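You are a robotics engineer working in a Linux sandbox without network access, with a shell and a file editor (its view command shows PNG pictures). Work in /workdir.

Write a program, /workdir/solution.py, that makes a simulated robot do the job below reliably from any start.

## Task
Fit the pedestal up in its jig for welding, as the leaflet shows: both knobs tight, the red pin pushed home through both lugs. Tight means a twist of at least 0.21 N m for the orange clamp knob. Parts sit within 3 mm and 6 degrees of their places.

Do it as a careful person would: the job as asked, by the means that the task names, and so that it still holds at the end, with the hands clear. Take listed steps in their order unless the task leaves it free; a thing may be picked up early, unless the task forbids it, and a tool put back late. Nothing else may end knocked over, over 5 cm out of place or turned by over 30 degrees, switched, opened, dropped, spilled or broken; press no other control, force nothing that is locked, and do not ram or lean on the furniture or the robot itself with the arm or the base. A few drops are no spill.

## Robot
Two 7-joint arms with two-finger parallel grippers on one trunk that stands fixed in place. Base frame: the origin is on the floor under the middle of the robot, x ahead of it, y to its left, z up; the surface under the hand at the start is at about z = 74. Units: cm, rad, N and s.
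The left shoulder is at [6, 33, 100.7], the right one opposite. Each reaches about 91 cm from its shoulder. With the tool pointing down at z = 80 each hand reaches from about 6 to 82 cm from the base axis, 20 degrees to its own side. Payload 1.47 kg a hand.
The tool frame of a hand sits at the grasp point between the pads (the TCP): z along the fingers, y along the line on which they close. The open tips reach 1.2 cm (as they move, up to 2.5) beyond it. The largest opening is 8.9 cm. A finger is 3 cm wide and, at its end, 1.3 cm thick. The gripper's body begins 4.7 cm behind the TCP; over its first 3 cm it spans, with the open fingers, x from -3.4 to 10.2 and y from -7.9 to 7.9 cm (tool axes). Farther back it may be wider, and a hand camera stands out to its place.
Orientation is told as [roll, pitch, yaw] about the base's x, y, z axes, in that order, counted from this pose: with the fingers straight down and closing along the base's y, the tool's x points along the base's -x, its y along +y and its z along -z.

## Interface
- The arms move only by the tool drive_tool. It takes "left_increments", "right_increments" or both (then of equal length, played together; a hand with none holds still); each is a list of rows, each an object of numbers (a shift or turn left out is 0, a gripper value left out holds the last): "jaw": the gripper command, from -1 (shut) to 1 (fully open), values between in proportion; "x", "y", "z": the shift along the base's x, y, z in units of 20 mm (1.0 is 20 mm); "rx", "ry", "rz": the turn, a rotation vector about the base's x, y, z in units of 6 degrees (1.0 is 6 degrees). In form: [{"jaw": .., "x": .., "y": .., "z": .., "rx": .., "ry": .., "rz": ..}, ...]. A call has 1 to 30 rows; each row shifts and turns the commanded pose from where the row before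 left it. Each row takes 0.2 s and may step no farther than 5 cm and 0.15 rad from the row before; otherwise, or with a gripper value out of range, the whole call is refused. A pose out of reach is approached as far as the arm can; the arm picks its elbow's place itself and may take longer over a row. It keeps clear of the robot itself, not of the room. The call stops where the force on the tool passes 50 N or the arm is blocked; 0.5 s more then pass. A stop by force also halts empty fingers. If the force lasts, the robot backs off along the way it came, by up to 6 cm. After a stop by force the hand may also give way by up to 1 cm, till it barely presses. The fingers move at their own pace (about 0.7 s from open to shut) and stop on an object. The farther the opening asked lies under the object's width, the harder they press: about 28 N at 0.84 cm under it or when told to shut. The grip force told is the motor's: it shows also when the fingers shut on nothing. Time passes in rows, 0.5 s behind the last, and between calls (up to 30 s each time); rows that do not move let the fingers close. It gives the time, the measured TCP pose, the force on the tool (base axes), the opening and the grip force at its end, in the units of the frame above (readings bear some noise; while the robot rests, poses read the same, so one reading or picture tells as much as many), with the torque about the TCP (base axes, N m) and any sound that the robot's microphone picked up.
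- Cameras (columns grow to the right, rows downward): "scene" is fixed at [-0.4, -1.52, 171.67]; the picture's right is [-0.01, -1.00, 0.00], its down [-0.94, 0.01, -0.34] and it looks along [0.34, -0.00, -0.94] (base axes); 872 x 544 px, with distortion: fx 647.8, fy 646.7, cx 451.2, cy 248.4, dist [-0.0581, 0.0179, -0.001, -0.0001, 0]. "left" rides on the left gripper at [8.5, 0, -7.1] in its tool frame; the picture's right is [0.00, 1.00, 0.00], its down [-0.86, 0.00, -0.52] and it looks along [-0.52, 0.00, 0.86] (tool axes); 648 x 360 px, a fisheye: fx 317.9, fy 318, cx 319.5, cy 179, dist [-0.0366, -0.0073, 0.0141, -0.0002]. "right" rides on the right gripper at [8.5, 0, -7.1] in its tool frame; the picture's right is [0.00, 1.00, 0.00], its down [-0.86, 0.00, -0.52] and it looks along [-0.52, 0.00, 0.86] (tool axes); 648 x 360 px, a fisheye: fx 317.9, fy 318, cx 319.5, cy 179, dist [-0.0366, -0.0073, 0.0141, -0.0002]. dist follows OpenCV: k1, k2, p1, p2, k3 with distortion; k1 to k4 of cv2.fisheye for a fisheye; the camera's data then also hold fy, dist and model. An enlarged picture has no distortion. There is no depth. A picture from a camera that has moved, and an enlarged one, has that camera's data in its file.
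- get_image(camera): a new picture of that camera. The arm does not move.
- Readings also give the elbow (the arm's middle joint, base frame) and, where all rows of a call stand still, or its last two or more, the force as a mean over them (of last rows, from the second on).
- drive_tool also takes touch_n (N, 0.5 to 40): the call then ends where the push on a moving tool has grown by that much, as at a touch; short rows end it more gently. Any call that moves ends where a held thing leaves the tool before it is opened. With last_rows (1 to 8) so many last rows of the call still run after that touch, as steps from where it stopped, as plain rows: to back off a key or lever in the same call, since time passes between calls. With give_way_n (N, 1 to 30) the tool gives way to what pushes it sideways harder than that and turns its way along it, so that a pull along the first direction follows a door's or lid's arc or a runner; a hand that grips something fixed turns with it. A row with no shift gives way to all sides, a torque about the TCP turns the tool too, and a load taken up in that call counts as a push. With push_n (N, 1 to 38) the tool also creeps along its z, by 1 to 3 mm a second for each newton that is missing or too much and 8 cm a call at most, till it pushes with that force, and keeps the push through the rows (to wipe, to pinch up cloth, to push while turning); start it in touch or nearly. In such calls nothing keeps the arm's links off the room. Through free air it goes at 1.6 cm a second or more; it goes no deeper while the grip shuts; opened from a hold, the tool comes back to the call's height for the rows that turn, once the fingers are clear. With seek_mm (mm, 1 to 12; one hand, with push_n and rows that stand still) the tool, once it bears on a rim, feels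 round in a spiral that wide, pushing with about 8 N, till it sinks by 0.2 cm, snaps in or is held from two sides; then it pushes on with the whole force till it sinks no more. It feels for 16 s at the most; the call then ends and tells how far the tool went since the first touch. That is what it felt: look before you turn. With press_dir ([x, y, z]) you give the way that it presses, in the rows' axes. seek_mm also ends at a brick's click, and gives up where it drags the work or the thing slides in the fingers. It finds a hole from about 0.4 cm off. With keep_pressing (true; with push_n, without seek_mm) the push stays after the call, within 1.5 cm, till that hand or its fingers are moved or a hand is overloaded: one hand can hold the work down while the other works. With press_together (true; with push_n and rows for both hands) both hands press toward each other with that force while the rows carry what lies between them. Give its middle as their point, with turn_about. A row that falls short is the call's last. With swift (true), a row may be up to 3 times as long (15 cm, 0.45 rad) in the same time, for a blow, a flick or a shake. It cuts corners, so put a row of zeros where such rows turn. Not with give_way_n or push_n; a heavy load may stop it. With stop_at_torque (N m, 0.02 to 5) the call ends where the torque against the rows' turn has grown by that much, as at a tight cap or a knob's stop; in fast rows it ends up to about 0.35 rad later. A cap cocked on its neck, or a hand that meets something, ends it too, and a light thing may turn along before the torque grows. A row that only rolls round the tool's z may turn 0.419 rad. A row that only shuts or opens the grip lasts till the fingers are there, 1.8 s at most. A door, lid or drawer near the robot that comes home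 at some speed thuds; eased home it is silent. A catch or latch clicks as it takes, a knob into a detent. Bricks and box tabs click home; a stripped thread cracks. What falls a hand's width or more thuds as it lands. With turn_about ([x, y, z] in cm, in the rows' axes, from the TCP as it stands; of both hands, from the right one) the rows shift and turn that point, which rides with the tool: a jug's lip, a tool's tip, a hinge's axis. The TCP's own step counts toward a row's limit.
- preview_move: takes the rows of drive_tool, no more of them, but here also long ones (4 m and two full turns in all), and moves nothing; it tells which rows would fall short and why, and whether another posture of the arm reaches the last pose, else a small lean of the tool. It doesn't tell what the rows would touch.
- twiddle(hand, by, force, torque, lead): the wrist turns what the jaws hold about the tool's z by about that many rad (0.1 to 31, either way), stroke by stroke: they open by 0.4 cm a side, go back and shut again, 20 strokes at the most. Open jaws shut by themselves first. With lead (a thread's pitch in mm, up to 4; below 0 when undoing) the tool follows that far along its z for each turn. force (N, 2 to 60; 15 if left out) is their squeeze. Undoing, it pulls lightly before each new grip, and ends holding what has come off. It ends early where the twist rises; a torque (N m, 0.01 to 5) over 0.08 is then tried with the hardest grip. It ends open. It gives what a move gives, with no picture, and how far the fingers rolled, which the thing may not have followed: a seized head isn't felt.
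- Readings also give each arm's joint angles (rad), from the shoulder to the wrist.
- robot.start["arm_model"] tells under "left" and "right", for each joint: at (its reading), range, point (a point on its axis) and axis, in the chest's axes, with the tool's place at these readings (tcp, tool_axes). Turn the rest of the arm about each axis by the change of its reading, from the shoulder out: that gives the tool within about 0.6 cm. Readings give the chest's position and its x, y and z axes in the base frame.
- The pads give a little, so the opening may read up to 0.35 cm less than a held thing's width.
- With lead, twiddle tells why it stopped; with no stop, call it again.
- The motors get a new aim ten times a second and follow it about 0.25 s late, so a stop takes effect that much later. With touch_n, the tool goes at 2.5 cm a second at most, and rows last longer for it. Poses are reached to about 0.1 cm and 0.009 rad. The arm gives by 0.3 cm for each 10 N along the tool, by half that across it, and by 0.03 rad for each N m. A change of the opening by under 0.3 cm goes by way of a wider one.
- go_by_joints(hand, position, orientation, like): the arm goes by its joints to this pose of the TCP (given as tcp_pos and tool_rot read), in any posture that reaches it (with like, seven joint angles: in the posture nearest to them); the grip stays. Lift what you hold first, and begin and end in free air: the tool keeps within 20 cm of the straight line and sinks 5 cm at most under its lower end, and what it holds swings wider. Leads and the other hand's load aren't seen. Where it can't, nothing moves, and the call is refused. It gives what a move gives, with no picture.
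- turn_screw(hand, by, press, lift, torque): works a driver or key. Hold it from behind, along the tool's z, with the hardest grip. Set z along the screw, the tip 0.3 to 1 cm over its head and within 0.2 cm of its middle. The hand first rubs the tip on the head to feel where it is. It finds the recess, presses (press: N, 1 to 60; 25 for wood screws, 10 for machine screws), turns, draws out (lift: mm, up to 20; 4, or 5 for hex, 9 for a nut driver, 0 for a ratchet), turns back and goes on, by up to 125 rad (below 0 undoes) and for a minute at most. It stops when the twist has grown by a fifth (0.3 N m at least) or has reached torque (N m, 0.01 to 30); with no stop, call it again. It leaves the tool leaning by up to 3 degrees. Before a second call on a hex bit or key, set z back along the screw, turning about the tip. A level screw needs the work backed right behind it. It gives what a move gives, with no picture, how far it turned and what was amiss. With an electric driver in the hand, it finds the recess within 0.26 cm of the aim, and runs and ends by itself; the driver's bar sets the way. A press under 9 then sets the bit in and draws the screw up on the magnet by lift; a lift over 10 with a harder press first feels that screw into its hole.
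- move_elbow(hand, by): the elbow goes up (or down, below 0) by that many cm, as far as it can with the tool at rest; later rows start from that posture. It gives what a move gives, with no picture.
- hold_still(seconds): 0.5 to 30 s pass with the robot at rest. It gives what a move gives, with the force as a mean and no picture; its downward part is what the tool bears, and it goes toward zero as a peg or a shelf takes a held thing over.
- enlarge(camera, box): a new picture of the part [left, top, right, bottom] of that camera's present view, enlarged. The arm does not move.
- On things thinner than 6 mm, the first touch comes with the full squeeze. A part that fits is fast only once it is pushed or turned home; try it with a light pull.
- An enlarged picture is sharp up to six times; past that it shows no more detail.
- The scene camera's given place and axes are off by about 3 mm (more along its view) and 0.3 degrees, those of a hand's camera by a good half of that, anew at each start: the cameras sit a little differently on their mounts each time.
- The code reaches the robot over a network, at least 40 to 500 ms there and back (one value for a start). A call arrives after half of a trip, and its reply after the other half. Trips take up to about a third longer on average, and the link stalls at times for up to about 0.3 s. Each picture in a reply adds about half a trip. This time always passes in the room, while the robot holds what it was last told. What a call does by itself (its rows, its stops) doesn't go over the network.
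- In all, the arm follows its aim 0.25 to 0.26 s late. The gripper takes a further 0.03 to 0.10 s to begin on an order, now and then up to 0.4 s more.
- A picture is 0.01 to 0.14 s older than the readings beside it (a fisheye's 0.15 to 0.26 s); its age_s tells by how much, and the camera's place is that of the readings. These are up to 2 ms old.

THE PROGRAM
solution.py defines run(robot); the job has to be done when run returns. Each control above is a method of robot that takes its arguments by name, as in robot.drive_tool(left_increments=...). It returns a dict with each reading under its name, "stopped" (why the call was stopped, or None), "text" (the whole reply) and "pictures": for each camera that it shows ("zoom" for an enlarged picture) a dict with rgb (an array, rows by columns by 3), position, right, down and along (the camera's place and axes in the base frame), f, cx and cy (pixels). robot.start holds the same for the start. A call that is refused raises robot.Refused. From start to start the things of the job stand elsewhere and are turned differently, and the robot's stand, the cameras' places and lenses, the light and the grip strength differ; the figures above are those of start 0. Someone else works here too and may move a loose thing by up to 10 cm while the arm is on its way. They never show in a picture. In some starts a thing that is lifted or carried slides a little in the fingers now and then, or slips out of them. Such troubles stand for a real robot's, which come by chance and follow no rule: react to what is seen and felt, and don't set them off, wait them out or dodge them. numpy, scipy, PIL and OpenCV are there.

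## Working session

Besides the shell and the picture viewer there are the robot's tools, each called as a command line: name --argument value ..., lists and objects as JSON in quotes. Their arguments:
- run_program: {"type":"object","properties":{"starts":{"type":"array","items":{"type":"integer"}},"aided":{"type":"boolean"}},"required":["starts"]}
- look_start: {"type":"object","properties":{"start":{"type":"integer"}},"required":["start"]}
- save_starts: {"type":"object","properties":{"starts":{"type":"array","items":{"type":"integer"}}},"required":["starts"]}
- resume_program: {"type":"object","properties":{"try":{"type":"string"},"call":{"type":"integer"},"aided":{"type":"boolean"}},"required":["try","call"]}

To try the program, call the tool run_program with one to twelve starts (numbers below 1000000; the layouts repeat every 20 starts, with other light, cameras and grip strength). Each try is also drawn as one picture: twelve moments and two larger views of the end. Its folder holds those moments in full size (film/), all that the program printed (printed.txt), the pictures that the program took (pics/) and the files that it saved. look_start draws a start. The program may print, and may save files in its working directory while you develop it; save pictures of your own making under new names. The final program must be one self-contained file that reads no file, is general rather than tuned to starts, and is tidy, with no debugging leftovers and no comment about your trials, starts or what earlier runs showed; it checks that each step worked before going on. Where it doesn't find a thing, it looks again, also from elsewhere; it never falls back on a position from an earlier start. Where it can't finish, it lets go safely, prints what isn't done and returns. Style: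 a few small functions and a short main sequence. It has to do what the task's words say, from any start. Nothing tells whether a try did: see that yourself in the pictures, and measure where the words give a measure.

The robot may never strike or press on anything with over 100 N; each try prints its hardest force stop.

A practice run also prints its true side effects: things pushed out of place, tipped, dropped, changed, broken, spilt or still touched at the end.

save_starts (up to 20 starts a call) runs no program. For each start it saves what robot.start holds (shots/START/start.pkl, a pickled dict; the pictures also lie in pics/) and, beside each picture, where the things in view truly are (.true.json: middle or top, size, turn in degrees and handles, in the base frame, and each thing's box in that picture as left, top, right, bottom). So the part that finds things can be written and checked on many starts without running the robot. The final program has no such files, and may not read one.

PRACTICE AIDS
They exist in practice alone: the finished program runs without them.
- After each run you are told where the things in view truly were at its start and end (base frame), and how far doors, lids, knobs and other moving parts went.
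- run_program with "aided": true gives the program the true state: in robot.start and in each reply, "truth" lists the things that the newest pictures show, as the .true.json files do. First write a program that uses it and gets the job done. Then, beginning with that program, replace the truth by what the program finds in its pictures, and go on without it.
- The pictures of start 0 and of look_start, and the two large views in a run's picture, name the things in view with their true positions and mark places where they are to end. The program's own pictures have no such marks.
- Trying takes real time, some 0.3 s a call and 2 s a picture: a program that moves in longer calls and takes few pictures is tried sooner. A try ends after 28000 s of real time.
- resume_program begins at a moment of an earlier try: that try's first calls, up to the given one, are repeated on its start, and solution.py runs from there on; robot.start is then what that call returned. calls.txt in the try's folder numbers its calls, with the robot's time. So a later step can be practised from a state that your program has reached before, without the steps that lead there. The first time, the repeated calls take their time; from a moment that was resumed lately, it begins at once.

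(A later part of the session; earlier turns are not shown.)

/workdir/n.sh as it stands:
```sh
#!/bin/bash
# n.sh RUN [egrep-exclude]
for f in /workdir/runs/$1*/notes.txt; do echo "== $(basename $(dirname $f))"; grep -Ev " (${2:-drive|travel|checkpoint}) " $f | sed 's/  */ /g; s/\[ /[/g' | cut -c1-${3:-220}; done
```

```bash
cd /workdir && cat src/30_arm.py
```

```text
# ---------------------------------------------------------------- the arms

OPEN, FINGER = 8.9, 3.0
BENT = np.array([0, 0, 0, QUARTER, 0, 0, 0])
# Balls that cover the right arm's links in the posture BENT: joints before it, place from the shoulder, radius.
LINKS = np.array([(2, 0, 0, 0, 6.2), (2, -1, 5.5, 3, 5.8), (2, -2, 5.5, 12, 5.8), (2, -1, 0, 14, 6), (3, 0, 0, 21, 5.5),
                  (3, 5.3, 1.5, 29.3, 5.5), (4, 5.3, -6.3, 29.3, 5.2), (4, 10, -6.3, 34, 5.2), (4, 15, -5, 37, 5.5),
                  (4, 16, 0, 37, 5.2), (5, 23, 0, 37, 5), (5, 28, -3, 37, 5), (5, 34, -5, 37, 5), (5, 39.5, -5, 37, 5),
                  (6, 39.5, 1, 37, 5), (6, 39.5, 0, 44.6, 5.2)])


def tip_reach(width):
    """How far the fingertips stand beyond the TCP at this opening."""
    return float(np.interp(width, (0, 2, 4, 5.8, 7, OPEN), (2.46, 2.54, 2.40, 2.15, 1.89, 1.22)))


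@functools.lru_cache(None)
def gripper(width):
    """The gripper's shape in the tool frame, points on it, and the room that each point needs.

    The fingers are taken a little thicker than they are, and a little shorter: the tips may brush the ground.
    """
    tip, inner = tip_reach(width), width / 2
    steps = [(0.9, 0.25, 0.1), (1.45, 3.7, 0.25), (2.3, 5.0, 3.7), (3.5, tip + 4.7, 5.0)]
    fingers = [block((-1.6, min(s * inner, s * (inner + thick)), tip - top),
                     (1.6, max(s * inner, s * (inner + thick)), tip - bottom))
               for thick, top, bottom in steps for s in BOTH]
    knuckles = [block((-0.9, -7.9, -10), (0.9, 7.9, -4.5)), block((-0.9, -9.2, -8.5), (0.9, 9.2, -6.3))]
    body = [block((-3.4, -4.8, -12), (3.4, 4.8, -5.3)), block((-6, -4.5, -24), (6, 4.5, -10)),
            block((6, -1.8, -13), (10.6, 1.8, -5.3))]
    groups = ((fingers, 0.6, 0.05), (knuckles, 1.2, 0.5), (body, 2.0, 1.0))
    skins = [(surface(prism, spacing), room) for prisms, spacing, room in groups for prism in prisms]
    return (Shape(*fingers, *knuckles, *body), np.vstack([points for points, _ in skins]),
            np.concatenate([np.full(len(points), room) for points, room in skins]))


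def lowest_point(tool, width):
    return transform(tool, gripper(round(width, 1))[1])[:, 2].min()


def line(start, goal, step):
    """Poses from start to goal, at most step apart."""
    way = offset(start, goal)
    count = max(1, math.ceil(max(np.linalg.norm(way[:3]) / step, np.linalg.norm(way[3:]) / min(0.12, step / 12))))
    return [start @ twist(way * k / count) for k in range(1, count + 1)]


class Arm:
    """An arm with its gripper and camera. All arms share one dict of the latest readings.

    The tool lands with some scatter about its command; aim is the pose about which it lands at present.
    """

    def __init__(self, robot, readings, hand):
        self.robot, self.readings, self.hand = robot, readings, hand
        self.side = 1 if hand == "left" else -1
        model = readings["arm_model"][hand]
        chest = frame(readings["chest position"], np.array(readings["chest axes"]).T)
        self.zero, (self.lowest, self.highest) = np.array(model["at"]), np.array(model["range"]).T
        self.pivots, self.axes = transform(chest, model["point"]), unit(np.array(model["axis"]) @ chest[:3, :3].T)
        self.zero_pose = chest @ frame(model["tcp"], np.array(model["tool_axes"]).T)
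        self.rests = np.linalg.inv(self.chain(BENT))[LINKS[:, 0].astype(int) - 1]
        self.lens = readings["pictures"][hand]
        self.camera, self.mount = inverse(self.pose) @ camera_pose(self.lens), np.eye(4)
        self.aim, self.load, self.grip, self.origin = self.pose, None, None, None

    @property
    def pose(self):
        return tool_pose(self.readings[self.hand + "_tcp_pos"], self.readings[self.hand + "_tool_rot"])

    @property
    def width(self):
        return self.readings[self.hand + "_width"]

    @property
    def joints(self):
        return np.array(self.readings[self.hand + "_joint angles"])

    def body(self):
        return Thing("gripper", self.pose, gripper(round(self.width, 1))[0])

    def chain(self, joints):
        """For each link, the motion that takes it from the model's posture to these angles."""
        turns = [rotation(axis * angle) for axis, angle in zip(self.axes, joints - self.zero)]
        motions = [frame(pivot - turned @ pivot, turned) for pivot, turned in zip(self.pivots, turns)]
        return np.array(list(itertools.accumulate(motions, np.matmul)))

    def tool_at(self, joints):
        return self.chain(joints)[-1] @ self.zero_pose

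    def links(self, joints):
        """The middles of the balls that cover the links."""
        places = np.c_[self.pivots[0] + LINKS[:, 1:4] * (1, -self.side, 1), np.ones(len(LINKS))]
        return (self.chain(joints)[LINKS[:, 0].astype(int) - 1] @ self.rests @ places[..., None])[:, :3, 0]

    def touches(self, points, room):
        gaps = np.linalg.norm(points[:, None] - self.links(self.joints), axis=-1) - LINKS[:, 4]
        return (gaps.min(1) < room).any() or self.body().touches(points, room)

    def solve(self, pose, seed):
        """Joint angles near the seed, with its third one kept, that reach the pose within their ranges; or None."""
        joints, free = np.array(seed, float), [0, 1, 3, 4, 5, 6]
        for _ in range(25):
            motions = self.chain(joints)
            tool, axes = motions[-1] @ self.zero_pose, (motions[:, :3, :3] @ self.axes[..., None])[..., 0]
            error = np.r_[(pose - tool)[:3, 3] / 30, rotation_vector(pose[:3, :3] @ tool[:3, :3].T)]
            if np.linalg.norm(error) < 0.003:
                joints[6] = math.remainder(joints[6], 2 * math.pi)
                return joints if (joints > self.lowest).all() and (joints < self.highest).all() else None
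            pivots = (motions[:, :3, :3] @ self.pivots[..., None])[..., 0] + motions[:, :3, 3]
            jacobian = np.c_[np.cross(axes, tool[:3, 3] - pivots) / 30, axes].T[:, free]
            step = jacobian.T @ np.linalg.solve(jacobian @ jacobian.T + 0.001 * np.eye(6), error)
            joints[free] += step * min(1, 0.7 / np.abs(step).max())
        return None

    def call(self, control, **arguments):
        reply = getattr(self.robot, control)(**arguments)
        self.readings.update(reply)
        return reply

    def settle(self, goal, stopped):
        """Brings the aim up to date after a move, and checks that the load is still there."""
        if stopped:
            way = unit((goal - self.aim)[:3, 3])
            self.aim = frame(way * (way @ (self.pose - self.aim)[:3, 3])) @ self.aim
        else:
            self.aim = goal @ twist(0.35 * offset(goal, self.pose))
        note("drive", self.hand, offset(self.aim, self.pose), stopped and stopped[:90], self.readings.get("sound") or "")
        if mismatch(self.aim, self.pose) > 0.6:
            self.aim = self.pose
        self.check_load()
        return stopped

    def swing(self, goal, joints):
        """Goes to the goal by the joints. Returns why the arm was stopped, or None."""
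        reply = self.call("go_by_joints", hand=self.hand, position=goal[:3, 3].tolist(),
                          orientation=tool_angles(goal), like=joints.tolist())
        return self.settle(goal, reply["stopped"])

    def drive(self, poses, **options):
        """Drives through the poses. Returns why the arm was stopped, or None."""
        steps = [np.r_[(b - a)[:3, 3] / 2, rotation_vector(b[:3, :3] @ a[:3, :3].T) / math.radians(6)]
                 for a, b in zip([self.aim] + poses, poses)]
        rows, stopped = [dict(zip(("x", "y", "z", "rx", "ry", "rz"), step.tolist())) for step in steps], None
        while rows and not stopped:
            stopped = self.call("drive_tool", **{self.hand + "_increments": rows[:30]}, **options)["stopped"]
            rows = rows[30:]
        return self.settle(poses[-1], stopped)

    def move(self, goal, step=2.0, **options):
        return self.drive(line(self.aim, goal, step), **options)

    def set_opening(self, width):
        self.call("drive_tool", **{self.hand + "_increments": [{"jaw": min(2 * width / OPEN - 1, 1.0)}]})

    def mean_force(self):
        return np.array(self.call("hold_still", seconds=1.0)[self.hand + "_mean force"])

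    def check_load(self):
        if self.load:
            self.load.pose = self.pose @ inverse(self.grip.pose)
            if self.width < max(self.grip.width - 0.6, self.grip.width / 2):
                part, self.load = self.load, None
                raise Lost(part, f"the {part.kind} slipped out of the fingers")

    def look(self, point, radius, screens=()):
        """An enlarged picture of what lies within radius of the point."""
        self.call("hold_still", seconds=0.5)
        self.check_load()
        local = transform(inverse(self.pose @ self.camera), point)
        middle = unit(local[:2]) * angle_between(local, Z) * self.lens["f"] + (self.lens["cx"], self.lens["cy"])
        half = max(math.atan(radius / np.linalg.norm(local)) * self.lens["f"], 54)
        box = np.clip([middle - half, middle + half], 0, self.lens["rgb"].shape[1::-1]).astype(int)
        if (box[1] - box[0]).min() < 20:
            raise Trouble("the place to look at is outside the picture")
        picture = self.call("enlarge", camera=self.hand, box=box.ravel().tolist())["pictures"]["zoom"]
        return View(picture, self.mount, screens)
```

```bash
cd /workdir && cat src/40_cell.py; ls runs/039_start135; ./n.sh 039_start135 2>/dev/null | head -30
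```

```text
# ---------------------------------------------------------------- moving about the cell

SWIVELS = (0, 0.35, -0.35, 0.7, -0.7)
CARRY_Z, RISEN_Z = TABLE_Z + 4.2, TABLE_Z + 19


def wall(y):
    return Thing("wall", shift(y=y), Shape(block((-100, -50, 0), (200, 0, 200))))


class Cell:
    """The arms and all that is known to be on the table.

    corner is the table's front right corner, once seen; lost tells for a kind of part where one was last lost.
    """

    def __init__(self, robot):
        readings = dict(robot.start)
        self.arms = [Arm(robot, readings, hand) for hand in ("right", "left")]
        self.things, self.jig, self.lost = [], None, {}
        self.headings = itertools.count(0.75, 0.65)
        self.corner = self.arms[0].pivots[0, :2] - (0, 14)

    def other(self, arm):
        return self.arms[arm is self.arms[0]]

    def add(self, thing):
        self.things.append(thing)
        return thing

    def fitted(self):
        return [thing for thing in self.things if thing.place is not None]

    def loose(self, kind):
        return [thing for thing in self.things if thing.kind == kind and thing.place is None]

    def is_clear(self, points, room, ignore=None):
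        others = (thing for thing in self.things if thing is not ignore)
        return (points[:, 2] - room > TABLE_Z).all() and not any(thing.touches(points, room) for thing in others)

    def hand_is_clear(self, pose, width, ignore=None, least=0.0, slack=0.0):
        _, points, room = gripper(round(width, 1))
        return self.is_clear(transform(pose, points), np.maximum(room, least) - slack, ignore)

    def postures(self, arm, pose):
        """Joint angles that reach the pose at ease, clear of the room and free to rise; the highest elbow first."""
        joints, risen = np.array([0, 0, 0, 1.9, 0, 1.2, 0]), shift(z=max(RISEN_Z - pose[2, 3], 0)) @ pose
        for swivel in SWIVELS:
            joints = arm.solve(pose, np.r_[joints[:2], swivel, joints[3:]])
            if joints is None:
                return
            at_ease = np.minimum(joints - arm.lowest, arm.highest - joints).min() > 0.2 and joints[3] > 0.55
            if at_ease and all(each is not None and self.is_clear(arm.links(each), LINKS[:, 4] + 1.5)
                               for each in (joints, arm.solve(risen, joints))):
                yield joints

    def posture(self, arm, pose):
        return next(self.postures(arm, pose), None)

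    def look(self, arm, point, radius):
        view = arm.look(point, radius)
        view.screens = [each.body() for each in self.arms]
        return view


def passes(cell, arm, pose, slack=0.0):
    """Whether the hand and its load have room at this pose on their way."""
    if arm.load:
        points = transform(pose @ inverse(arm.grip.pose), arm.load.shape.edges[::2, :3])
        if points[:, 2].min() < CARRY_Z or not cell.is_clear(points, 1.0, arm.load):
            return False
    return cell.hand_is_clear(pose, arm.width, arm.load, 1.0, slack)


def arm_passes(cell, arm, joints, apart=2.5):
    """Whether the links keep clear of the room, and the arm with its hand clear of the other arm."""
    links, hand = arm.links(joints), transform(arm.tool_at(joints), gripper(round(arm.width, 1))[1][::3])
    room = apart + np.r_[LINKS[:, 4], np.zeros(len(hand))]
    return cell.is_clear(links, LINKS[:, 4] + 0.5) and not cell.other(arm).touches(np.vstack([links, hand]), room)


def sweep(arm, first, last):
    """The postures on the way from first to last, so close that the hand moves about 1.5 cm between them."""
    length = mismatch(arm.tool_at(first), arm.tool_at(last)) + 10 * np.abs(last - first).max()
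    return np.linspace(first, last, 2 + int(length / 2))[1:]


def route(cell, arm, goal):
    """The lowest free way straight up, across by the joints and straight down to the goal, or None.

    It is given by the two poses at the top and the joint angles for the second one. A hand that is close beside
    something tall may leave with less room than it needs to arrive.
    """
    heights = min(arm.aim[2, 3], goal[2, 3]) + np.array([0, 1.5, 3, 5, 7, 10, 14, 20, 28])
    arrivals = [joints for joints in cell.postures(arm, goal) if arm_passes(cell, arm, joints, 4.5)]
    slack = 0 if passes(cell, arm, shift(z=14) @ arm.aim, -0.3) else 0.5
    for arrival, height in itertools.product(arrivals, heights):
        start, end = (shift(z=max(height - pose[2, 3], 0)) @ pose for pose in (arm.aim, goal))
        first, last = arm.solve(start, arm.joints), arm.solve(end, arrival)
        if first is not None and last is not None and passes(cell, arm, start, slack) and passes(cell, arm, end):
            across = sweep(arm, first, last)
            if (all(arm_passes(cell, arm, joints) for joints in across[::-2])
                    and all(passes(cell, arm, arm.tool_at(each), slack * 0.8 ** k) for k, each in enumerate(across))):
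                return start, end, last
    return None


def try_travel(cell, arm, goal, other_busy=False):
    """Takes the tool to the goal, after parking the other arm if that is in the way. False if there is no way."""
    other, way = cell.other(arm), route(cell, arm, goal)
    if not way and not (other_busy or other.load) and mismatch(other.pose, parking(cell, other)) > 1:
        park(cell, other)
        way = route(cell, arm, goal)
    if not way:
        note("no route", arm.hand, goal[:3, 3])
        return False
    start, end, joints = way
    try:
        stopped = ((mismatch(arm.aim, start) > 0.1 and arm.move(start, 1.0 if arm.load else 2.0))
                   or arm.swing(end, joints)
                   or (mismatch(end, goal) > 0.1 and arm.move(goal)))
    except arm.robot.Refused:
        note("refused", arm.hand, goal[:3, 3], joints, arm.joints, __import__("sys").exc_info()[1])
        return False
    note("travel", arm.hand, goal[:3, 3], arm.joints, round(end[2, 3], 1))
    if stopped or mismatch(arm.pose, goal) > 1:
        note(arm.readings["text"])
        raise Trouble(f"the {arm.hand} arm did not arrive")
    return True


def travel(cell, arm, goal):
    if not try_travel(cell, arm, goal):
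        raise Trouble(f"the {arm.hand} arm finds no free way")


def parking(cell, arm):
    return tool_pose((42, 50 if arm.hand == "left" else cell.corner[1] + 14, 114), (0, 0, math.pi))


def park(cell, arm):
    return try_travel(cell, arm, parking(cell, arm), other_busy=True)


def back_away(cell, arm):
    """Feels its way up and toward the middle of the table, from where no way can be planned."""
    risen = shift(z=max(RISEN_Z - arm.aim[2, 3], 0)) @ arm.aim
    inward = unit(np.r_[(cell.corner[0] + 15, 10 * arm.side) - arm.aim[:2, 3], 0])
    arm.drive(line(arm.aim, risen, 1.0) + line(risen, frame(4 * inward) @ risen, 1.0), touch_n=6)
    note("backed away", arm.hand, arm.pose[:3, 3])


def viewpoint(arm, point, heading, slant, distance):
    """The tool pose from which the camera sees the point along this heading, slant from the vertical."""
    off_axis = np.clip(slant, 0.25, 0.5)
    target = arm.camera[:3, 3] + distance * np.array([-math.sin(off_axis), 0, math.cos(off_axis)])
    return tool_pose(point, (0, off_axis - slant, heading)) @ frame(-target)


def go_to_view(cell, arm, point, heading, slant, distance, other_busy=False):
    """Goes to the free viewpoint that is most like the one asked for. False if there is none."""
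    variants = itertools.product(spread(0.25, 12), (0, 7, 14))
    for change, farther in sorted(variants, key=lambda variant: abs(variant[0]) + variant[1] / 9):
        pose = viewpoint(arm, point, heading + change, slant, distance + farther)
        if (cell.posture(arm, pose) is not None and passes(cell, arm, pose)
                and (mismatch(arm.pose, pose) < 1 or try_travel(cell, arm, pose, other_busy))):
            return True
    return False


def go_and_look(cell, arm, point, radius, heading, slant=0.5, distance=26.0):
    for each in (arm, cell.other(arm)):
        if go_to_view(cell, each, point, heading, slant, distance):
            return cell.look(each, point, radius)
    raise Trouble("no camera has a view of the place")


calls.txt
film
film.png
notes.txt
pics
printed.txt
solution.py
== 039_start135
#2 t6 c2 t: 6.1 | left_tcp_pos: [41.97, 50.02, 114.0] | left_tool_rot: [0.0, 0.002, 3.14] | left_force: [-0.1, -0.2, 0.2] | left_ft_torque: [-0.01, 0.0, -0.03] | left_width: 8.91 | left_grasp_force: 0.1 | left_joint angl
#3 t8 c2 t: 8.2 | left_tcp_pos: [41.96, 50.07, 113.99] | left_tool_rot: [0.0, 0.002, 3.14] | left_force: [0.4, -0.4, -0.3] | left_ft_torque: [0.01, -0.01, 0.03] | left_width: 8.91 | left_grasp_force: 0.1 | left_joint ang
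#4 t9 c2 END
```

```bash
cd /workdir && cat src/70_job.py
```

```text
# ---------------------------------------------------------------- putting a part in its place

DECK = 2 * PLATE + WEB_HEIGHT
PLACES = [("foot plate", shift(z=PLATE / 2)),
          *[("knob", shift(s * STUD_X, 0, PLATE)) for s in BOTH],
          *[("web", shift(0, s * WEB_Y, PLATE) @ STANDING) for s in BOTH],
          *[("rib", shift(s * RIB_X, 0, PLATE) @ ACROSS) for s in BOTH],
          ("top plate", shift(z=DECK - PLATE / 2)),
          *[("lug", shift(s * LUG_X, 0, DECK) @ ACROSS) for s in BOTH],
          ("pin", shift(-LUG_X - 0.3, 0, DECK + EYE_HEIGHT) @ turn(Y, -QUARTER))]
RESTS_ON = {"web": "foot plate", "rib": "web", "top plate": "web", "lug": "top plate", "pin": "lug"}
# How far out of its seat a part first meets others, and how far out it is left for screwing or pressing home.
ENGAGEMENT = {"foot plate": STUD_HEIGHT, "knob": STUD_HEIGHT - PLATE, "web": TAB, "rib": WEB_HEIGHT,
              "top plate": TAB, "lug": TAB, "pin": PIN_LENGTH}
LEFT_OUT = {"knob": 1.1, "pin": 0.9}
TIGHT_TORQUE, SEATED, PLAY, UPRIGHT_ANGLE = 0.3, 0.28, 0.35, 0.1


def seat_for(cell, kind, place):
    """Where the part belongs, going by the measured poses of the parts that take it."""
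    design = cell.jig.pose @ place
    errors = [offset(design, thing.pose @ inverse(thing.place) @ place)
              for thing in cell.fitted() if thing.kind == RESTS_ON.get(kind)]
    return design @ twist(np.mean(errors, 0)) if errors else design


def way_out(cell, kind):
    """Axes whose z is the direction in which a part leaves its seat."""
    return (cell.jig.pose @ turn(Y, -QUARTER * (kind == "pin")))[:3, :3]


def standing_out(cell, part, seat):
    return (part.pose - seat)[:3, 3] @ way_out(cell, part.kind)[:, 2]


def sits(cell, part, seat, out=0.0):
    """Whether the part is in its seat, or in line with it and at most this far out."""
    *aside, along = (part.pose - seat)[:3, 3] @ way_out(cell, part.kind)
    tilt = offset(seat, part.alike(seat))[3:5 if SYMMETRIES[part.kind] is ROUND else 6]
    note("sits", part.kind, np.r_[aside, along], tilt)
    return -SEATED < along < out + SEATED and math.hypot(*aside) < PLAY and np.linalg.norm(tilt) < UPRIGHT_ANGLE


def watch(cell, arm, part):
    """Pictures of a part at the jig from the hand that works and, if it can get a view, from the other one."""
    observer = cell.other(arm)
    observing = go_to_view(cell, observer, transform(cell.jig.pose, (0, 0, 5)), -0.8 * observer.side, 0.95, 36.0, True)
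    return [cell.look(each, part.middle(), view_radius(part)) for each in [observer] * observing + [arm]]


def hover(cell, arm, seat, out):
    """Holds the part in line with its seat, this far out, and measures it there. Returns its pose in the seat."""
    part = arm.load
    for above in (3.0, 0.0):
        pose = seating(cell, arm, part, arm.grip, seat, slack=0.3)
        if pose is None:
            raise Trouble(f"the {part.kind} cannot be set down with this grip")
        travel(cell, arm, frame(out * way_out(cell, part.kind)[:, 2] + above * Z) @ pose @ arm.grip.pose)
        measure_load(cell, arm, watch(cell, arm, part))
    return pose


def lower(cell, arm, seat):
    """Lowers the load into its seat, feeling round for the way in where it bears on a rim. Whether it got there."""
    part, left_out = arm.load, LEFT_OUT.get(arm.load.kind, 0)
    arm.move(shift(z=0.8 * left_out - 0.1 - standing_out(cell, part, seat)) @ arm.aim, 0.25, touch_n=8)
    note("lowered", (part.pose - seat)[:3, 3], bool(arm.readings["stopped"]), arm.readings[arm.hand + "_force"], arm.readings[arm.hand + "_ft_torque"])
    if part.kind == "foot plate" and standing_out(cell, part, seat) < STUD_HEIGHT / 2:
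        return True
    if standing_out(cell, part, seat) > left_out + 0.2:
        arm.drive([arm.aim] * 2, push_n=8, seek_mm=3, press_dir=[0, 0, -1])
        arm.aim = arm.pose
        note("sought", (part.pose - seat)[:3, 3], arm.readings["text"][-400:])
    measure_load(cell, arm, watch(cell, arm, part))
    return sits(cell, part, seat, left_out)


def slide_pin(cell, arm, seat, unloaded, end):
    """Slides the pin in short steps till it stands out by end. False if it jams.

    It is steered to ride lightly on the floor of the eyes, so that it neither lifts nor cocks a lug.
    """
    axes, way, jams = way_out(cell, "pin"), np.sign(end - standing_out(cell, arm.load, seat)), 0
    for _ in range(30):
        out, force = standing_out(cell, arm.load, seat), (arm.mean_force() - unloaded) @ axes
        note("pin", round(out, 2), force.round(1))
        if way * (out - end) > -0.06:
            return True
        jammed = -way * force[2] > 3.5
        jams += jammed
        if jams > 2:
            break
        aside = np.clip(0.025 * (force[:2] - (1.5 * (out < PIN_LENGTH - 0.7), 0)), -0.06, 0.06)
        step = way * (-0.5 if jammed else min(0.5, abs(out - end)))
        arm.move(frame(axes @ (*aside, step)) @ arm.aim, 0.125, touch_n=6)
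    return False


def thread_pin(cell, arm, seat):
    """Slides the pin through both eyes. False if it jammed and was drawn out again."""
    unloaded = arm.mean_force()
    for _ in range(2):
        if not slide_pin(cell, arm, seat, unloaded, 0.2):
            break
        measure_load(cell, arm, watch(cell, arm, arm.load))
        if standing_out(cell, arm.load, seat) < 0.5:
            return True
    if slide_pin(cell, arm, seat, unloaded, PIN_LENGTH + 0.3):
        return False
    release(arm)
    raise Trouble("the pin is stuck")


def insert(cell, arm, seat):
    """Feels the held part into its seat. If it does not get there it is drawn back, measured and tried anew."""
    part, way, clear = arm.load, way_out(cell, arm.load.kind)[:, 2], ENGAGEMENT[arm.load.kind]
    for _ in range(4):
        tool = hover(cell, arm, seat, clear + 1.2) @ arm.grip.pose
        arm.move(frame(way * (clear + 1.2)) @ tool, 0.7)
        arm.move(frame(way * (clear + 0.3)) @ tool, 0.5, touch_n=8)
        if (thread_pin if part.kind == "pin" else lower)(cell, arm, seat):
            return
        arm.move(frame(way * (clear + 1.2 - standing_out(cell, part, seat))) @ arm.aim, 0.3)
    raise Trouble(f"the {part.kind} does not go into its place")


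def tighten(arm):
    arm.load = None
    for _ in range(5):
        reply = arm.call("twiddle", hand=arm.hand, by=31.0, force=15.0, torque=TIGHT_TORQUE, lead=PITCH_MM)
        arm.aim = arm.pose
        note("twiddle", reply["stopped"], reply["fingers rolled"], arm.pose[:3, 3])
        if "twist" in (reply["stopped"] or ""):
            return
    raise Trouble("the knob does not get tight")


def measure_placed(cell, arm, part):
    views = watch(cell, arm, part)
    seen = fit(part, views, 0.3, (0.4, 0.4, 0.4, 0.05, 0.05, 0.05), cell.things)
    note("placed", part.kind, part.middle(), seen)
    keep(cell, "placed", part, views)
    if seen < SEEN:
        raise Trouble(f"the {part.kind} does not show in its place")


def press_pin(cell, arm, pin, seat):
    """Presses the pin's head home with the side of the shut fingers."""
    way, grip = way_out(cell, "pin")[:, 2], grip_at((0.7, 0, PIN_HEAD + FINGER / 2), X, Y, 0)
    pose = seating(cell, arm, pin, grip, seat, slack=0.3)
    if pose is None:
        raise Trouble("the pin's head is out of reach")
    for depth in (0.2, 0.3, 0.4):
        start, end = (frame(way * out) @ pose @ grip.pose for out in (standing_out(cell, pin, seat) + 0.7, -depth))
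        arm.set_opening(0)
        travel(cell, arm, shift(z=APPROACH) @ start)
        arm.move(start, 0.7, touch_n=6)
        arm.move(end, 0.125, touch_n=6)
        note("pressed", (arm.pose - end)[:3, 3], bool(arm.readings["stopped"]), arm.readings[arm.hand + "_force"])
        pin.pose = frame(-way * standing_out(cell, pin, seat)) @ pin.pose
        arm.drive(line(arm.aim, start, 0.5) + line(start, shift(z=APPROACH) @ start, 1.0))
        arm.set_opening(OPEN)
        measure_placed(cell, arm, pin)
        if standing_out(cell, pin, seat) < 0.1:
            return


# ---------------------------------------------------------------- the job

MAX_TRIES = 6


def clear_jig(cell):
    """Sets the parts that lie on the jig, in the foot plate's way, down on open ground."""
    room = Thing("room", cell.jig.pose, Shape(block((-11, -5.5, -1), (11, 5.5, 10))))
    for kind, place in PLACES[1:]:
        for part in cell.loose(kind):
            if room.touches(part.points()):
                _, views = examine(cell, part, cell.jig.pose @ place)
                arm = pick_up(cell, part, cell.jig.pose @ place, views)
                arm.origin = None
                put_back(cell, arm)


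def fit_part(cell, kind, place):
    seat = seat_for(cell, kind, place)
    part = min(cell.loose(kind) or [search(cell, kind)], key=lambda thing: math.dist(thing.middle(), seat[:3, 3]))
    arm, views = examine(cell, part, seat)
    engaged = sits(cell, part, seat, LEFT_OUT.get(kind, 0))
    if kind == "knob" or not engaged:
        arm = pick_up(cell, part, seat, views)
        if not engaged:
            insert(cell, arm, seat)
        if kind == "knob":
            tighten(arm)
            part.pose = seat
        release(arm)
        measure_placed(cell, arm, part)
    if kind == "pin":
        press_pin(cell, arm, part, seat)
    if not sits(cell, part, seat):
        raise Trouble(f"the {kind} does not sit in its place")
    part.pose, part.place = part.alike(seat), place


def inspect(cell):
    """Checks the pedestal from the top down, as far as a layer that holds. Parts out of place count as loose again."""
    middle = transform(cell.jig.pose, (0, 0, 4))
    views = [go_and_look(cell, arm, middle, 12, arm.side * heading, slant, 30.0) for arm in cell.arms
             for heading, slant in ((-0.7, 0.85), (-2.3, 0.6))]
    keep(cell, "inspect", None, views)
    for kind in reversed(ENGAGEMENT):
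        layer = [part for part in cell.fitted() if part.kind == kind]
        for part in layer:
            seen = fit(part, views, 0.3, (0.4, 0.4, 0.4, 0.05, 0.05, 0.05), cell.things)
            note("inspected", kind, seen)
            if seen < SEEN - 0.1 or not sits(cell, part, seat_for(cell, kind, part.place)):
                part.place = None
        if any(part.place is not None for part in layer):
            return


def free_hands(cell):
    """Puts back what is held, and draws the hands away from whatever they are near."""
    for arm in sorted(cell.arms, key=lambda arm: arm.load is not None):
        if arm.load:
            put_back(cell, arm)
        elif not passes(cell, arm, arm.pose):
            release(arm)
    for arm in cell.arms:
        if not (route(cell, arm, parking(cell, arm)) or park(cell, cell.other(arm)) and park(cell, arm)):
            back_away(cell, arm)


def still_to_fit(cell):
    return [(kind, place) for kind, place in PLACES if not any(part.place is place for part in cell.things)]


def assemble(cell):
    """Fits the parts in the leaflet's order, and takes stock after each setback and at the end."""
    setback, tries = None, Counter()
    while tries[len(cell.fitted())] < MAX_TRIES:
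        tries[len(cell.fitted())] += 1
        try:
            if setback:
                free_hands(cell)
            if isinstance(setback, Lost):
                find_again(cell, setback.part)
            if not cell.fitted():
                clear_jig(cell)
            elif setback:
                inspect(cell)
            while still_to_fit(cell):
                fit_part(cell, *still_to_fit(cell)[0])
            inspect(cell)
            if not still_to_fit(cell):
                return
            setback = None
        except Trouble as trouble:
            note("SETBACK", trouble)
            setback = trouble
    raise setback or Trouble("parts do not stay in their places")


def run(robot):
    cell = Cell(robot)
    try:
        survey(cell)
        assemble(cell)
    except (Trouble, robot.Refused) as trouble:
        print(f"Stopped: {trouble}. Not fitted: {', '.join(kind for kind, _ in still_to_fit(cell))}.")
    with contextlib.suppress(Trouble, robot.Refused):
        free_hands(cell)
    for arm in cell.arms:
        with contextlib.suppress(Trouble, robot.Refused):
            park(cell, arm)
```

```bash
cd /workdir && cat runs/039_start135/notes.txt | cut -c1-1800
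```

```text
#1 t4 c1 drive left [-0.045 -0.046 -0.02   0.     0.001 -0.001] None 
#1 t4 c1 travel left [ 42.  50. 114.] [-0.386 -0.244 -0.049  1.799 -0.01   1.585 -0.431] 114.000
#2 t6 c1 drive right [-0.71  -0.503 -0.18  -0.034  0.019  0.92 ] stopped (right hand): the arm was blocked; the commanded pose is now the measured one 
#2 t6 c2 travel right [ 42.   -33.01 114.  ] [ 0.813 -0.243 -0.656  2.    -0.113  1.332 -2.023] 114.000
#2 t6 c2 t: 6.1 | left_tcp_pos: [41.97, 50.02, 114.0] | left_tool_rot: [0.0, 0.002, 3.14] | left_force: [-0.1, -0.2, 0.2] | left_ft_torque: [-0.01, 0.0, -0.03] | left_width: 8.91 | left_grasp_force: 0.1 | left_joint angles: [-0.386, -0.244, -0.047, 1.799, -0.01, 1.585, -0.433] | left_elbow: [4.0, 32.57, 130.67] | right_tcp_pos: [48.28, -28.9, 105.08] | right_tool_rot: [0.021, 0.031, -0.92] | right_force: [-0.7, -0.1, 0.3] | right_ft_torque: [-0.02, -0.01, -0.02] | right_width: 8.9 | right_grasp_force: 0.1 | right_joint angles: [0.813, -0.243, -0.656, 2.0, -0.113, 1.332, -2.023] | right_elbow: [6.26, -37.51, 130.11] | the right forearm leant on something, up to 17 N | chest position: [0.02, 0.01, 100.71] | chest axes: [[1.0, 0.0, -0.0001], [0.0, 1.0, -0.0002], [0.0001, 0.0002, 1.0]] | stops so far: 1 | stopped (right hand): the arm was blocked; the commanded pose is now the measured one
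#3 t8 c2 drive right [ 0.005  0.08  -0.064 -0.002 -0.002  0.216] stopped (right hand): the arm was blocked; the commanded pose is now the measured one 
#3 t8 c2 travel right [ 42.   -33.01 114.  ] [ 0.756 -0.257 -0.604  1.993 -0.112  1.356 -1.815] 114.000
#3 t8 c2 t: 8.2 | left_tcp_pos: [41.96, 50.07, 113.99] | left_tool_rot: [0.0, 0.002, 3.14] | left_force: [0.4, -0.4, -0.3] | left_ft_torque: [0.01, -0.01, 0.03] | left_width: 8.91 | left_grasp_force: 0.1 | left_joint angles: [-0.386, -0.244, -0.047, 1.799, -0.01, 1.585, -0.433] | left_elbow: [3.69, 32.17, 130.36] | right_tcp_pos: [47.76, -29.23, 105.97] | right_tool_rot: [0.016, 0.033, -1.136] | right_force: [0.5, -0.3, 0.3] | right_ft_torque: [0.01, 0.01, 0.01] | right_width: 8.9 | right_grasp_force: 0.1 | right_joint angles: [0.756, -0.257, -0.604, 1.993, -0.112, 1.356, -1.815] | right_elbow: [5.74, -37.45, 129.96] | the right forearm leant on something, up to 37 N | chest position: [0.02, 0.07, 100.69] | chest axes: [[1.0, 0.0, 0.0], [0.0, 1.0, -0.0007], [0.0, 0.0007, 1.0]] | stops so far: 2 | stopped (right hand): the arm was blocked; the commanded pose is now the measured one
#4 t9 c2 drive left [-0.033 -0.052  0.006 -0.     0.001  0.001] None 
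#4 t9 c2 travel left [ 42.  50. 114.] [-0.386 -0.244 -0.047  1.799 -0.01   1.585 -0.433] 114.000
#4 t9 c2 END
```

```bash
cd /workdir && cat src/50_search.py
```

```text
# ---------------------------------------------------------------- finding things

CHART_RADIUS, CHART_SCALE, PATCH, DIRECTIONS = 32, 4, 32, 12
# The colours by which a thing is told, for its first prisms in their order.
COLOURS = {**dict.fromkeys(SHAPES, ["steel"]), **dict.fromkeys(("jig", "rack", "tray"), ["pale"]),
           "knob": ["orange"], "pin": ["red", "pale"]}
TWO_FOLD = ("jig", "foot plate", "top plate")
ATTITUDES = {"knob": UPRIGHT + LYING + [DOWN], "pin": LYING}
RACK_SLOTS = [*[("web", shift(x, 0, BASE_Z + TAB) @ STANDING) for x in (4.65, 16.65)],
              *[("rib", shift(x, 0, BASE_Z) @ ACROSS) for x in (-4.85, -9.85)],
              *[("lug", shift(x, 0, BASE_Z + TAB) @ ACROSS) for x in (-15.35, -20.35)]]
Match = namedtuple("Match", "score thing")
DOUBTFUL, POSSIBLE, FOUND, LIKELY, CERTAIN = 0.2, 0.4, 0.45, 0.52, 0.6


def windows(layers):
    """For each pixel, the patch round it."""
    padding = [(0, 0)] * (np.ndim(layers) - 2) + [(PATCH // 2, PATCH // 2)] * 2
    return np.lib.stride_tricks.sliding_window_view(np.pad(np.float32(layers), padding), (PATCH, PATCH), (-2, -1))


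class Chart:
    """A picture as seen from above, with maps of its colours and of the edges that no known thing accounts for."""

    def __init__(self, cell, view):
        self.view = view
        middle = view.on_level(np.array(view.rgb.shape[1::-1]) / 2, TABLE_Z)
        self.above, fine = (view.from_above(middle, CHART_RADIUS, k * CHART_SCALE) for k in (1, 2))
        for each in (view, fine):
            each.erase(cell.things)
        power, angle = cv2.cartToPolar(*cv2.split(fine.gradient))
        weight = power / (power + (2 * FAINT_EDGE) ** 2)
        self.busy = cv2.GaussianBlur(weight[::2, ::2] ** 3, (0, 0), 1.5 * CHART_SCALE)
        edges = [cv2.dilate(weight * (np.cos(angle - 2 * math.pi * k / DIRECTIONS) > 0.8), np.ones((3, 3)))[::2, ::2]
                 for k in range(DIRECTIONS)]
        edges = [cv2.GaussianBlur(edge, (0, 0), 0.7) - cv2.blur(edge, (13, 13)) for edge in edges]
        places = self.above.on_level(np.dstack(np.indices(self.busy.shape)[::-1]), TABLE_Z + 3)
        on_table = (places[..., :2] > cell.corner - 2).all(-1)
        self.colours = {name: mask & on_table for name, mask in self.above.colours().items()}
        self.windows = {name: windows(layer) for name, layer in {"edges": edges, **self.colours}.items()}

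    def cells(self, points):
        """The rows and the columns in which the points show."""
        return tuple(np.clip(self.above.project(points)[0].round().astype(int), 0, len(self.busy) - 1).T[::-1])

    def scores(self, kind, pose):
        """How well a thing matches at this pose, and moved by up to half a patch along rows and columns."""
        edges = SHAPES[kind].facing(transform(inverse(pose), self.above.eye()))
        edges = edges[::len(edges) // 100 + 1]
        points, _, _, normals = self.above.contour(pose, edges)
        layers = np.round(np.arctan2(*normals.T[::-1]) * DIRECTIONS / math.pi).astype(int) % DIRECTIONS
        scores = self.windows["edges"][(layers, *self.cells(points))].sum(0) / len(edges)
        for index, colour in enumerate(COLOURS[kind]):
            scores *= 0.2 + self.windows[colour][self.cells(transform(pose, SHAPES[kind].core(0.75, 4, index)))].mean(0)
        return scores

    def guesses(self, kind, poses):
        """For each patch that has the thing's colour, the best match of these poses moved level: (score, pose)."""
        def moved(pose, pixel):
            return frame(self.above.on_level(pixel, pose[2, 3]) - pose[:3, 3]) @ pose

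        coloured = np.pad(self.colours[COLOURS[kind][0]], 6)
        for row, column in itertools.product(range(0, len(self.busy), PATCH), repeat=2):
            if coloured[row:row + PATCH + 12, column:column + PATCH + 12].sum() >= 30:
                scores = np.array([self.scores(kind, moved(pose, np.add((column, row), PATCH // 2))) for pose in poses])
                best, down, right = np.unravel_index(scores.argmax(), scores.shape)
                yield scores.max(), moved(poses[best], (column + right, row + down))


def resting(kind, attitudes=UPRIGHT, headings=None, level=TABLE_Z):
    """The poses in which a thing rests on a level, in these attitudes, turned to these headings or to any."""
    shape = SHAPES[kind]
    if headings is None:
        headings = np.arange(0, math.pi if kind in TWO_FOLD else 2 * math.pi, min(0.8 / shape.radius, 0.2))
    return [shift(z=level - transform(attitude, [shape.low, shape.high])[:, 2].min()) @ turn(Z, heading) @ attitude
            for attitude in attitudes for heading in headings]


def colour_share(cell, thing, charts, index):
    """How much of what shows of one of the thing's prisms has its colour, in the better half of the pictures."""
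    points, shares = transform(thing.pose, thing.shape.core(0.8, 8, index)), []
    for chart in charts:
        pixels = np.round(chart.above.project(points)[0]).astype(int)
        shown = chart.above.contains(pixels) & chart.view.contains(chart.view.project(points)[0])
        for screen in chart.view.screens + cell.things:
            shown &= ~screen.hides(points, chart.view.eye())
        if shown.any():
            hits = chart.colours[COLOURS[thing.kind][index]][tuple(pixels[shown].T[::-1])]
            shares.append(hits.sum() / max(len(hits), 10))
    return np.mean(sorted(shares)[len(shares) // 2:] or [0])


def is_free(cell, thing):
    return not any(known.touches(transform(thing.pose, thing.shape.core(0.5)), -0.1) for known in cell.things)


def quality(cell, thing, charts):
    """How well the pictures bear the thing out: by its edges and its colour, unless known things hide or fill it."""
    views = [chart.view for chart in charts]
    shown = sum(len(view.contour(thing.pose, edges)[0]) for view, edges in sights(thing, views, cell.things))
    whole = sum(len(edges) for view, edges in sights(thing, views, ())
                if view.contains(view.project(thing.middle())[0]))
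    if not (whole and is_free(cell, thing) and (thing.middle()[:2] > cell.corner).all()):
        return 0
    colour = min(colour_share(cell, thing, charts, index) for index in range(len(COLOURS[thing.kind])))
    return support(thing, views, cell.things) * min(colour + 0.3, 1) * min(1.6 * shown / whole, 1)


def best_of(matches):
    return max(matches, key=lambda match: match.score, default=Match(0, None))


def best_match(cell, charts, candidates, fixed=False):
    """Fits the first few candidates and rates them."""
    matches = []
    for thing in candidates:
        if all(mismatch(known.alike(thing.pose), thing.pose) > 1.5 for score, known in matches if score > FOUND):
            fit(thing, [chart.view for chart in charts], 0.7, sliding(thing.pose) if fixed else ANY_POSE, cell.things)
            matches.append(Match(quality(cell, thing, charts), thing))
        if len(matches) == 5:
            break
    note("find", *[(m.thing.kind, m.score, m.thing.middle(), m.thing.pose[2, :3]) for m in [best_of(matches)] if m.thing][0] if matches else (), np.array([round(m[0], 2) for m in matches]))
    return best_of(matches)


def match_resting(cell, charts, kind, poses, fixed=False):
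    """The best match for a new thing in one of these poses, moved level. A loose thing may lie on others."""
    def lowest(pose, eye):
        ray = eye - pose[:3, 3]
        raised = (Thing(kind, frame(rise * ray / ray[2]) @ pose) for rise in np.arange(0, 0.1 if fixed else 2.6, 0.5))
        return next((thing for thing in raised if cell.is_clear(thing.points()[::3], -0.24)), None)

    guesses = [(score, pose, chart.view.eye()) for chart in charts for score, pose in chart.guesses(kind, poses)]
    candidates = (lowest(pose, eye) for _, pose, eye in sorted(guesses, key=lambda guess: -guess[0]))
    return best_match(cell, charts, filter(None, candidates), fixed)


def find(cell, charts, kind, poses, fixed=False):
    """A new thing in one of these poses, moved level, or None."""
    match = match_resting(cell, charts, kind, poses, fixed)
    return cell.add(match.thing) if match.score > FOUND - 0.1 * fixed else None


def match_racked(cell, charts, kind):
    """The best match for a part in one of the rack's empty slots."""
    slots = (Thing(kind, rack.pose @ slot) for rack in cell.loose("rack") for each, slot in RACK_SLOTS if each == kind)
    return best_match(cell, charts, (thing for thing in slots if is_free(cell, thing)))


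def any_attitude(kind):
    """Turns, about 15 degrees apart, for all the ways in which a part can lie."""
    spins, tilts = (ROUND[:1], 13) if SYMMETRIES[kind] is ROUND else (ROUND, 7)
    return [turn(Z, heading) @ turn(Y, tilt) @ spin for tilt in np.arange(tilts) * math.pi / 12 for spin in spins
            for heading in np.linspace(0, 2 * math.pi, 1 + int(21 * math.sin(tilt)), endpoint=False)]


def busy_places(cell, charts, near):
    """Places round near where all the charts show unexplained edges, the busiest first."""
    places = near + np.array(list(itertools.product(spread(1, 14), spread(1, 14), np.arange(0.5, 10))))
    business = np.prod([chart.busy[chart.cells(places)] + 0.01 for chart in charts], 0)
    for leaflet in cell.loose("leaflet"):
        business *= leaflet.shape.prisms[0].distance(transform(inverse(leaflet.pose), places)) > 2.5
    while True:
        place = places[business.argmax()]
        yield place
        business[np.linalg.norm(places - place, axis=1) < 4] = 0


def could_rest(cell, thing):
    """Whether the thing is about on top of something that can bear it."""
    points = thing.points()[::3]
    return cell.is_clear(points, -0.7) and not cell.is_clear(points - Z, 0.5, *cell.loose("leaflet"))


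def match_tumbled(cell, charts, kind, centre):
    """The best match for a part at any angle with its middle near the centre. All the charts vote on each pose."""
    places = centre + np.array(list(itertools.product(spread(0.33, 9), repeat=3)))
    cells = [tuple(np.clip(np.subtract(chart.cells(places), chart.cells([centre])) + PATCH // 2, 0, PATCH - 1))
             for chart in charts]
    guesses = []
    for attitude in any_attitude(kind):
        pose = attitude @ frame(-SHAPES[kind].middle)
        votes = sum(chart.scores(kind, frame(centre) @ pose)[each] for chart, each in zip(charts, cells))
        guesses.append((votes.max(), Thing(kind, frame(places[votes.argmax()]) @ pose)))
    candidates = (thing for _, thing in sorted(guesses, key=lambda guess: -guess[0]))
    return best_match(cell, charts, (thing for thing in candidates if could_rest(cell, thing) and is_free(cell, thing)))


def look_over_table(cell, x, heading):
    right, left = cell.arms
    stations = [(left, 24, 0.2), (left, 4, 0.2), (right, -18, 0.2), (right, -42, 0.4)]
    views = [go_and_look(cell, arm, (x, y, TABLE_Z), 27, heading if slant < 0.3 else -QUARTER, slant, 46.0)
             for arm, y, slant in stations]
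    keep(cell, "survey", None, views)
    return views


def matches_round(cell, kind, near):
    """Looks for a loose part at a place and on the table round it, from four sides that differ from time to time."""
    arm, ground = cell.arms[int(near[1] > cell.jig.pose[1, 3] + 12)], np.r_[near[:2], TABLE_Z]
    arm.set_opening(OPEN)
    headings = next(cell.headings) % QUARTER + QUARTER * np.arange(-2, 2)
    views = [go_and_look(cell, arm, ground + 2 * Z, 17, heading, 0.5, 34.0) for heading in headings]
    keep(cell, "search", None, views)
    charts = [Chart(cell, view) for view in views]
    yield match_racked(cell, charts, kind)
    places = itertools.islice(busy_places(cell, charts, ground), 4)
    for place in [next(places), near, *places]:
        yield match_tumbled(cell, charts, kind, place)
    yield match_resting(cell, charts, kind, resting(kind, ATTITUDES.get(kind, UPRIGHT)))


def matches_anywhere(cell, kind, x, heading):
    charts = [Chart(cell, view) for view in look_over_table(cell, x, heading)]
    yield match_racked(cell, charts, kind)
    yield match_resting(cell, charts, kind, resting(kind, ATTITUDES.get(kind, UPRIGHT)))


def till_certain(matches):
    for match in matches:
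        yield match
        if match.score > CERTAIN:
            return


def search(cell, kind):
    """Looks for a loose part: round where it was lost, over the whole table from two sides, and at last closely at
    the best matches so far."""
    looks = [matches_round(cell, kind, cell.lost[kind])] if kind in cell.lost else []
    matches = []
    for look in looks + [matches_anywhere(cell, kind, 40, math.pi), matches_anywhere(cell, kind, 46, 0)]:
        matches += till_certain(look)
        if best_of(matches).score > LIKELY:
            return cell.add(best_of(matches).thing)
    for lead in sorted((match for match in matches if match.score > DOUBTFUL), key=lambda match: -match.score)[:2]:
        match = best_of(till_certain(matches_round(cell, kind, lead.thing.middle())))
        if match.score > POSSIBLE:
            return cell.add(match.thing)
    raise Trouble(f"the {kind} is nowhere to be seen")


def table_map(cell, views):
    """A grid of places on the table's level, and where the pictures show wood and where only something unknown."""
    grid = np.dstack(np.meshgrid(np.arange(10, 80, 0.5), np.arange(-80, 65, 0.5), [TABLE_Z], indexing="ij"))
    points = grid.reshape(-1, 3)
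    wood, seen = np.zeros((2, len(points)), bool)
    for view in views:
        pixels = view.project(points)[0]
        shown = view.contains(pixels)
        for thing in view.screens + cell.things:
            shown[shown] = ~thing.hides(points[shown], view.eye())
        wood[shown] |= view.colours()["wood"][tuple(pixels[shown].astype(int).T[::-1])]
        seen |= shown
    return grid, *(cv2.morphologyEx(mask.reshape(grid.shape[:2]).astype(np.uint8), cv2.MORPH_OPEN, np.ones((7, 7))) > 0
                   for mask in (wood, seen & ~wood))


def mark_table(cell, views):
    """Finds the table's front right corner. Beyond its right end there may be a wall."""
    grid, wood, _ = table_map(cell, views)
    cell.corner = np.percentile(grid[wood][:, :2], 0.3, axis=0)
    cell.add(wall(cell.corner[1]))


def mark_clutter(cell, views):
    """Takes whatever else stands on the table beside the workplace for a box as high as it is wide."""
    grid, _, unknown = table_map(cell, views)
    unknown &= (grid[..., :2] > cell.corner + 2).all(-1) & (np.abs(grid[..., 1] - cell.jig.pose[1, 3]) > 38)
    count, labels = cv2.connectedComponents(unknown.astype(np.uint8))
    for label in range(1, count):
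        low, high = grid[labels == label].min(0), grid[labels == label].max(0)
        height = min(1.3 * (high - low)[:2].min(), 14)
        cell.add(Thing("clutter", np.eye(4), Shape(block(low, high + height * Z))))
        note("clutter", low, high)


def find_leaflet(cell):
    """The leaflet is a sloping sheet behind the jig that is brighter than what lies round it."""
    behind = cell.jig.pose[:3, 3] * (1, 1, 0) + (25, 0, TABLE_Z)
    view = go_and_look(cell, cell.arms[0], behind + (7, 0, 10), 45, 0.2, 0.8, 52.0)
    brightness = np.log(cv2.blur(view.rgb[..., 2].astype(np.float32), (3, 3)) + 30)
    corners, slope = rectangle(np.linalg.norm(LEAFLET_TOP), 42), unit(np.r_[LEAFLET_TOP, 0])
    rim = np.linspace(corners, np.roll(corners, 1, 0), 14)[1:-1].reshape(-1, 2)
    outward = np.sign(rim) * np.isclose(np.abs(rim), corners[0])
    pairs = [(rim + side * outward + (corners[0, 0], 0)) @ [slope, Z] for side in (-0.5, 0.5)]
    places = behind + np.array(list(itertools.product(spread(0.5, 30), spread(0.5, 40), [0])))
    matches = []
    for pose in (turn(Z, heading) @ STANDING for heading in spread(0.025, 16)):
        pixels = [view.project(places[:, None] + transform(pose, points))[0].astype(np.float32) for points in pairs]
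        inner, outer = (cv2.remap(brightness, each, None, cv2.INTER_LINEAR, borderMode=cv2.BORDER_REPLICATE)
                        for each in pixels)
        scores = np.clip(inner - outer, -0.2, 0.2).mean(1)
        matches.append((scores.max(), frame(places[scores.argmax()]) @ pose))
    leaflet = Thing("leaflet", max(matches, key=lambda match: match[0])[1])
    cell.add(leaflet)
    note("leaflet", max(m[0] for m in matches), leaflet.middle(), math.degrees(math.atan2(*leaflet.pose[1::-1, 0])) - 90)
    keep(cell, "leaflet", leaflet, [view])


def calibrate_cameras(cell):
    stations = [(-0.8, 0.9, 36), (-1.57, 0.3, 18), (-2.4, 0.3, 38), (2.2, 0.45, 18), (0.9, 0.3, 28)]
    views = [go_and_look(cell, arm, cell.jig.pose[:3, 3], 13, arm.side * heading, slant, distance)
             for arm in cell.arms for heading, slant, distance in stations]
    fit(cell.jig, views, 0.4, sliding(cell.jig.pose), cell.things)
    for reach in (0.5, 0.2):
        calibrate(cell.jig, views, [arm.mount for arm in cell.arms], reach)
    note("jig", cell.jig.pose[:3, 3], support(cell.jig, views, cell.things), *[offset(np.eye(4), arm.mount) for arm in cell.arms])
    keep(cell, "jig", cell.jig, views)


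def find_jig(cell):
    """Finds the jig, with its x to the left, and what may stand in the arms' way. Returns the pictures."""
    for x, heading in ((44, -QUARTER), (40, math.pi)):
        cell.things = [wall(cell.corner[1])]
        views = look_over_table(cell, x, heading)
        cell.things.clear()
        mark_table(cell, views)
        charts = [Chart(cell, view) for view in views]
        cell.jig = find(cell, charts, "jig", resting("jig"), fixed=True)
        if cell.jig:
            find_leaflet(cell)
            mark_clutter(cell, views)
            return views
    raise Trouble("the jig is nowhere to be seen")


def fill_rack(cell, rack, views):
    """Stands the parts in the rack, which way round it agrees best with the pictures."""
    options = []
    for flip in FLIPS[::2]:
        parts = [Thing(kind, rack.pose @ flip @ slot) for kind, slot in RACK_SLOTS]
        turned = Thing("rack", rack.pose @ flip)
        fit(turned, views, 0.3, sliding(rack.pose), parts)
        parts = [Thing(kind, turned.pose @ slot) for kind, slot in RACK_SLOTS]
        options.append((sum(support(part, views, parts + [turned]) for part in parts), turned.pose, parts))
    note("rack", [option[0] for option in options])
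    _, rack.pose, parts = max(options, key=lambda option: option[0])
    cell.things += parts


def find_parts(cell, views):
    """Finds the stands, which are square with the jig, and the parts. What is missed is searched for later."""
    charts = [Chart(cell, view) for view in views]
    square = math.atan2(*cell.jig.pose[1::-1, 0]) + QUARTER * np.arange(4)
    rack = find(cell, charts, "rack", resting("rack", headings=square), fixed=True)
    if rack:
        fill_rack(cell, rack, views)
    find(cell, charts, "tray", resting("tray", headings=square), fixed=True)
    for kind in ("foot plate", "top plate", "knob", "knob"):
        find(cell, charts, kind, resting(kind, headings=[0] if kind == "knob" else None))
    pin = find(cell, charts, "pin", resting("pin", LYING, level=TABLE_Z + 1.2))
    if pin and pin.middle()[2] > TABLE_Z + 1.55:
        foot = np.r_[transform(pin.pose, -3.2 * Z)[:2], TABLE_Z]
        cell.add(Thing("pin rest", frame(foot) @ turn(Z, math.atan2(*-pin.pose[1::-1, 2]))))


def survey(cell):
    for arm in cell.arms[::-1]:
        park(cell, arm)
    views = find_jig(cell)
    calibrate_cameras(cell)
    find_parts(cell, views)
    keep(cell, "found", None, views)
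```

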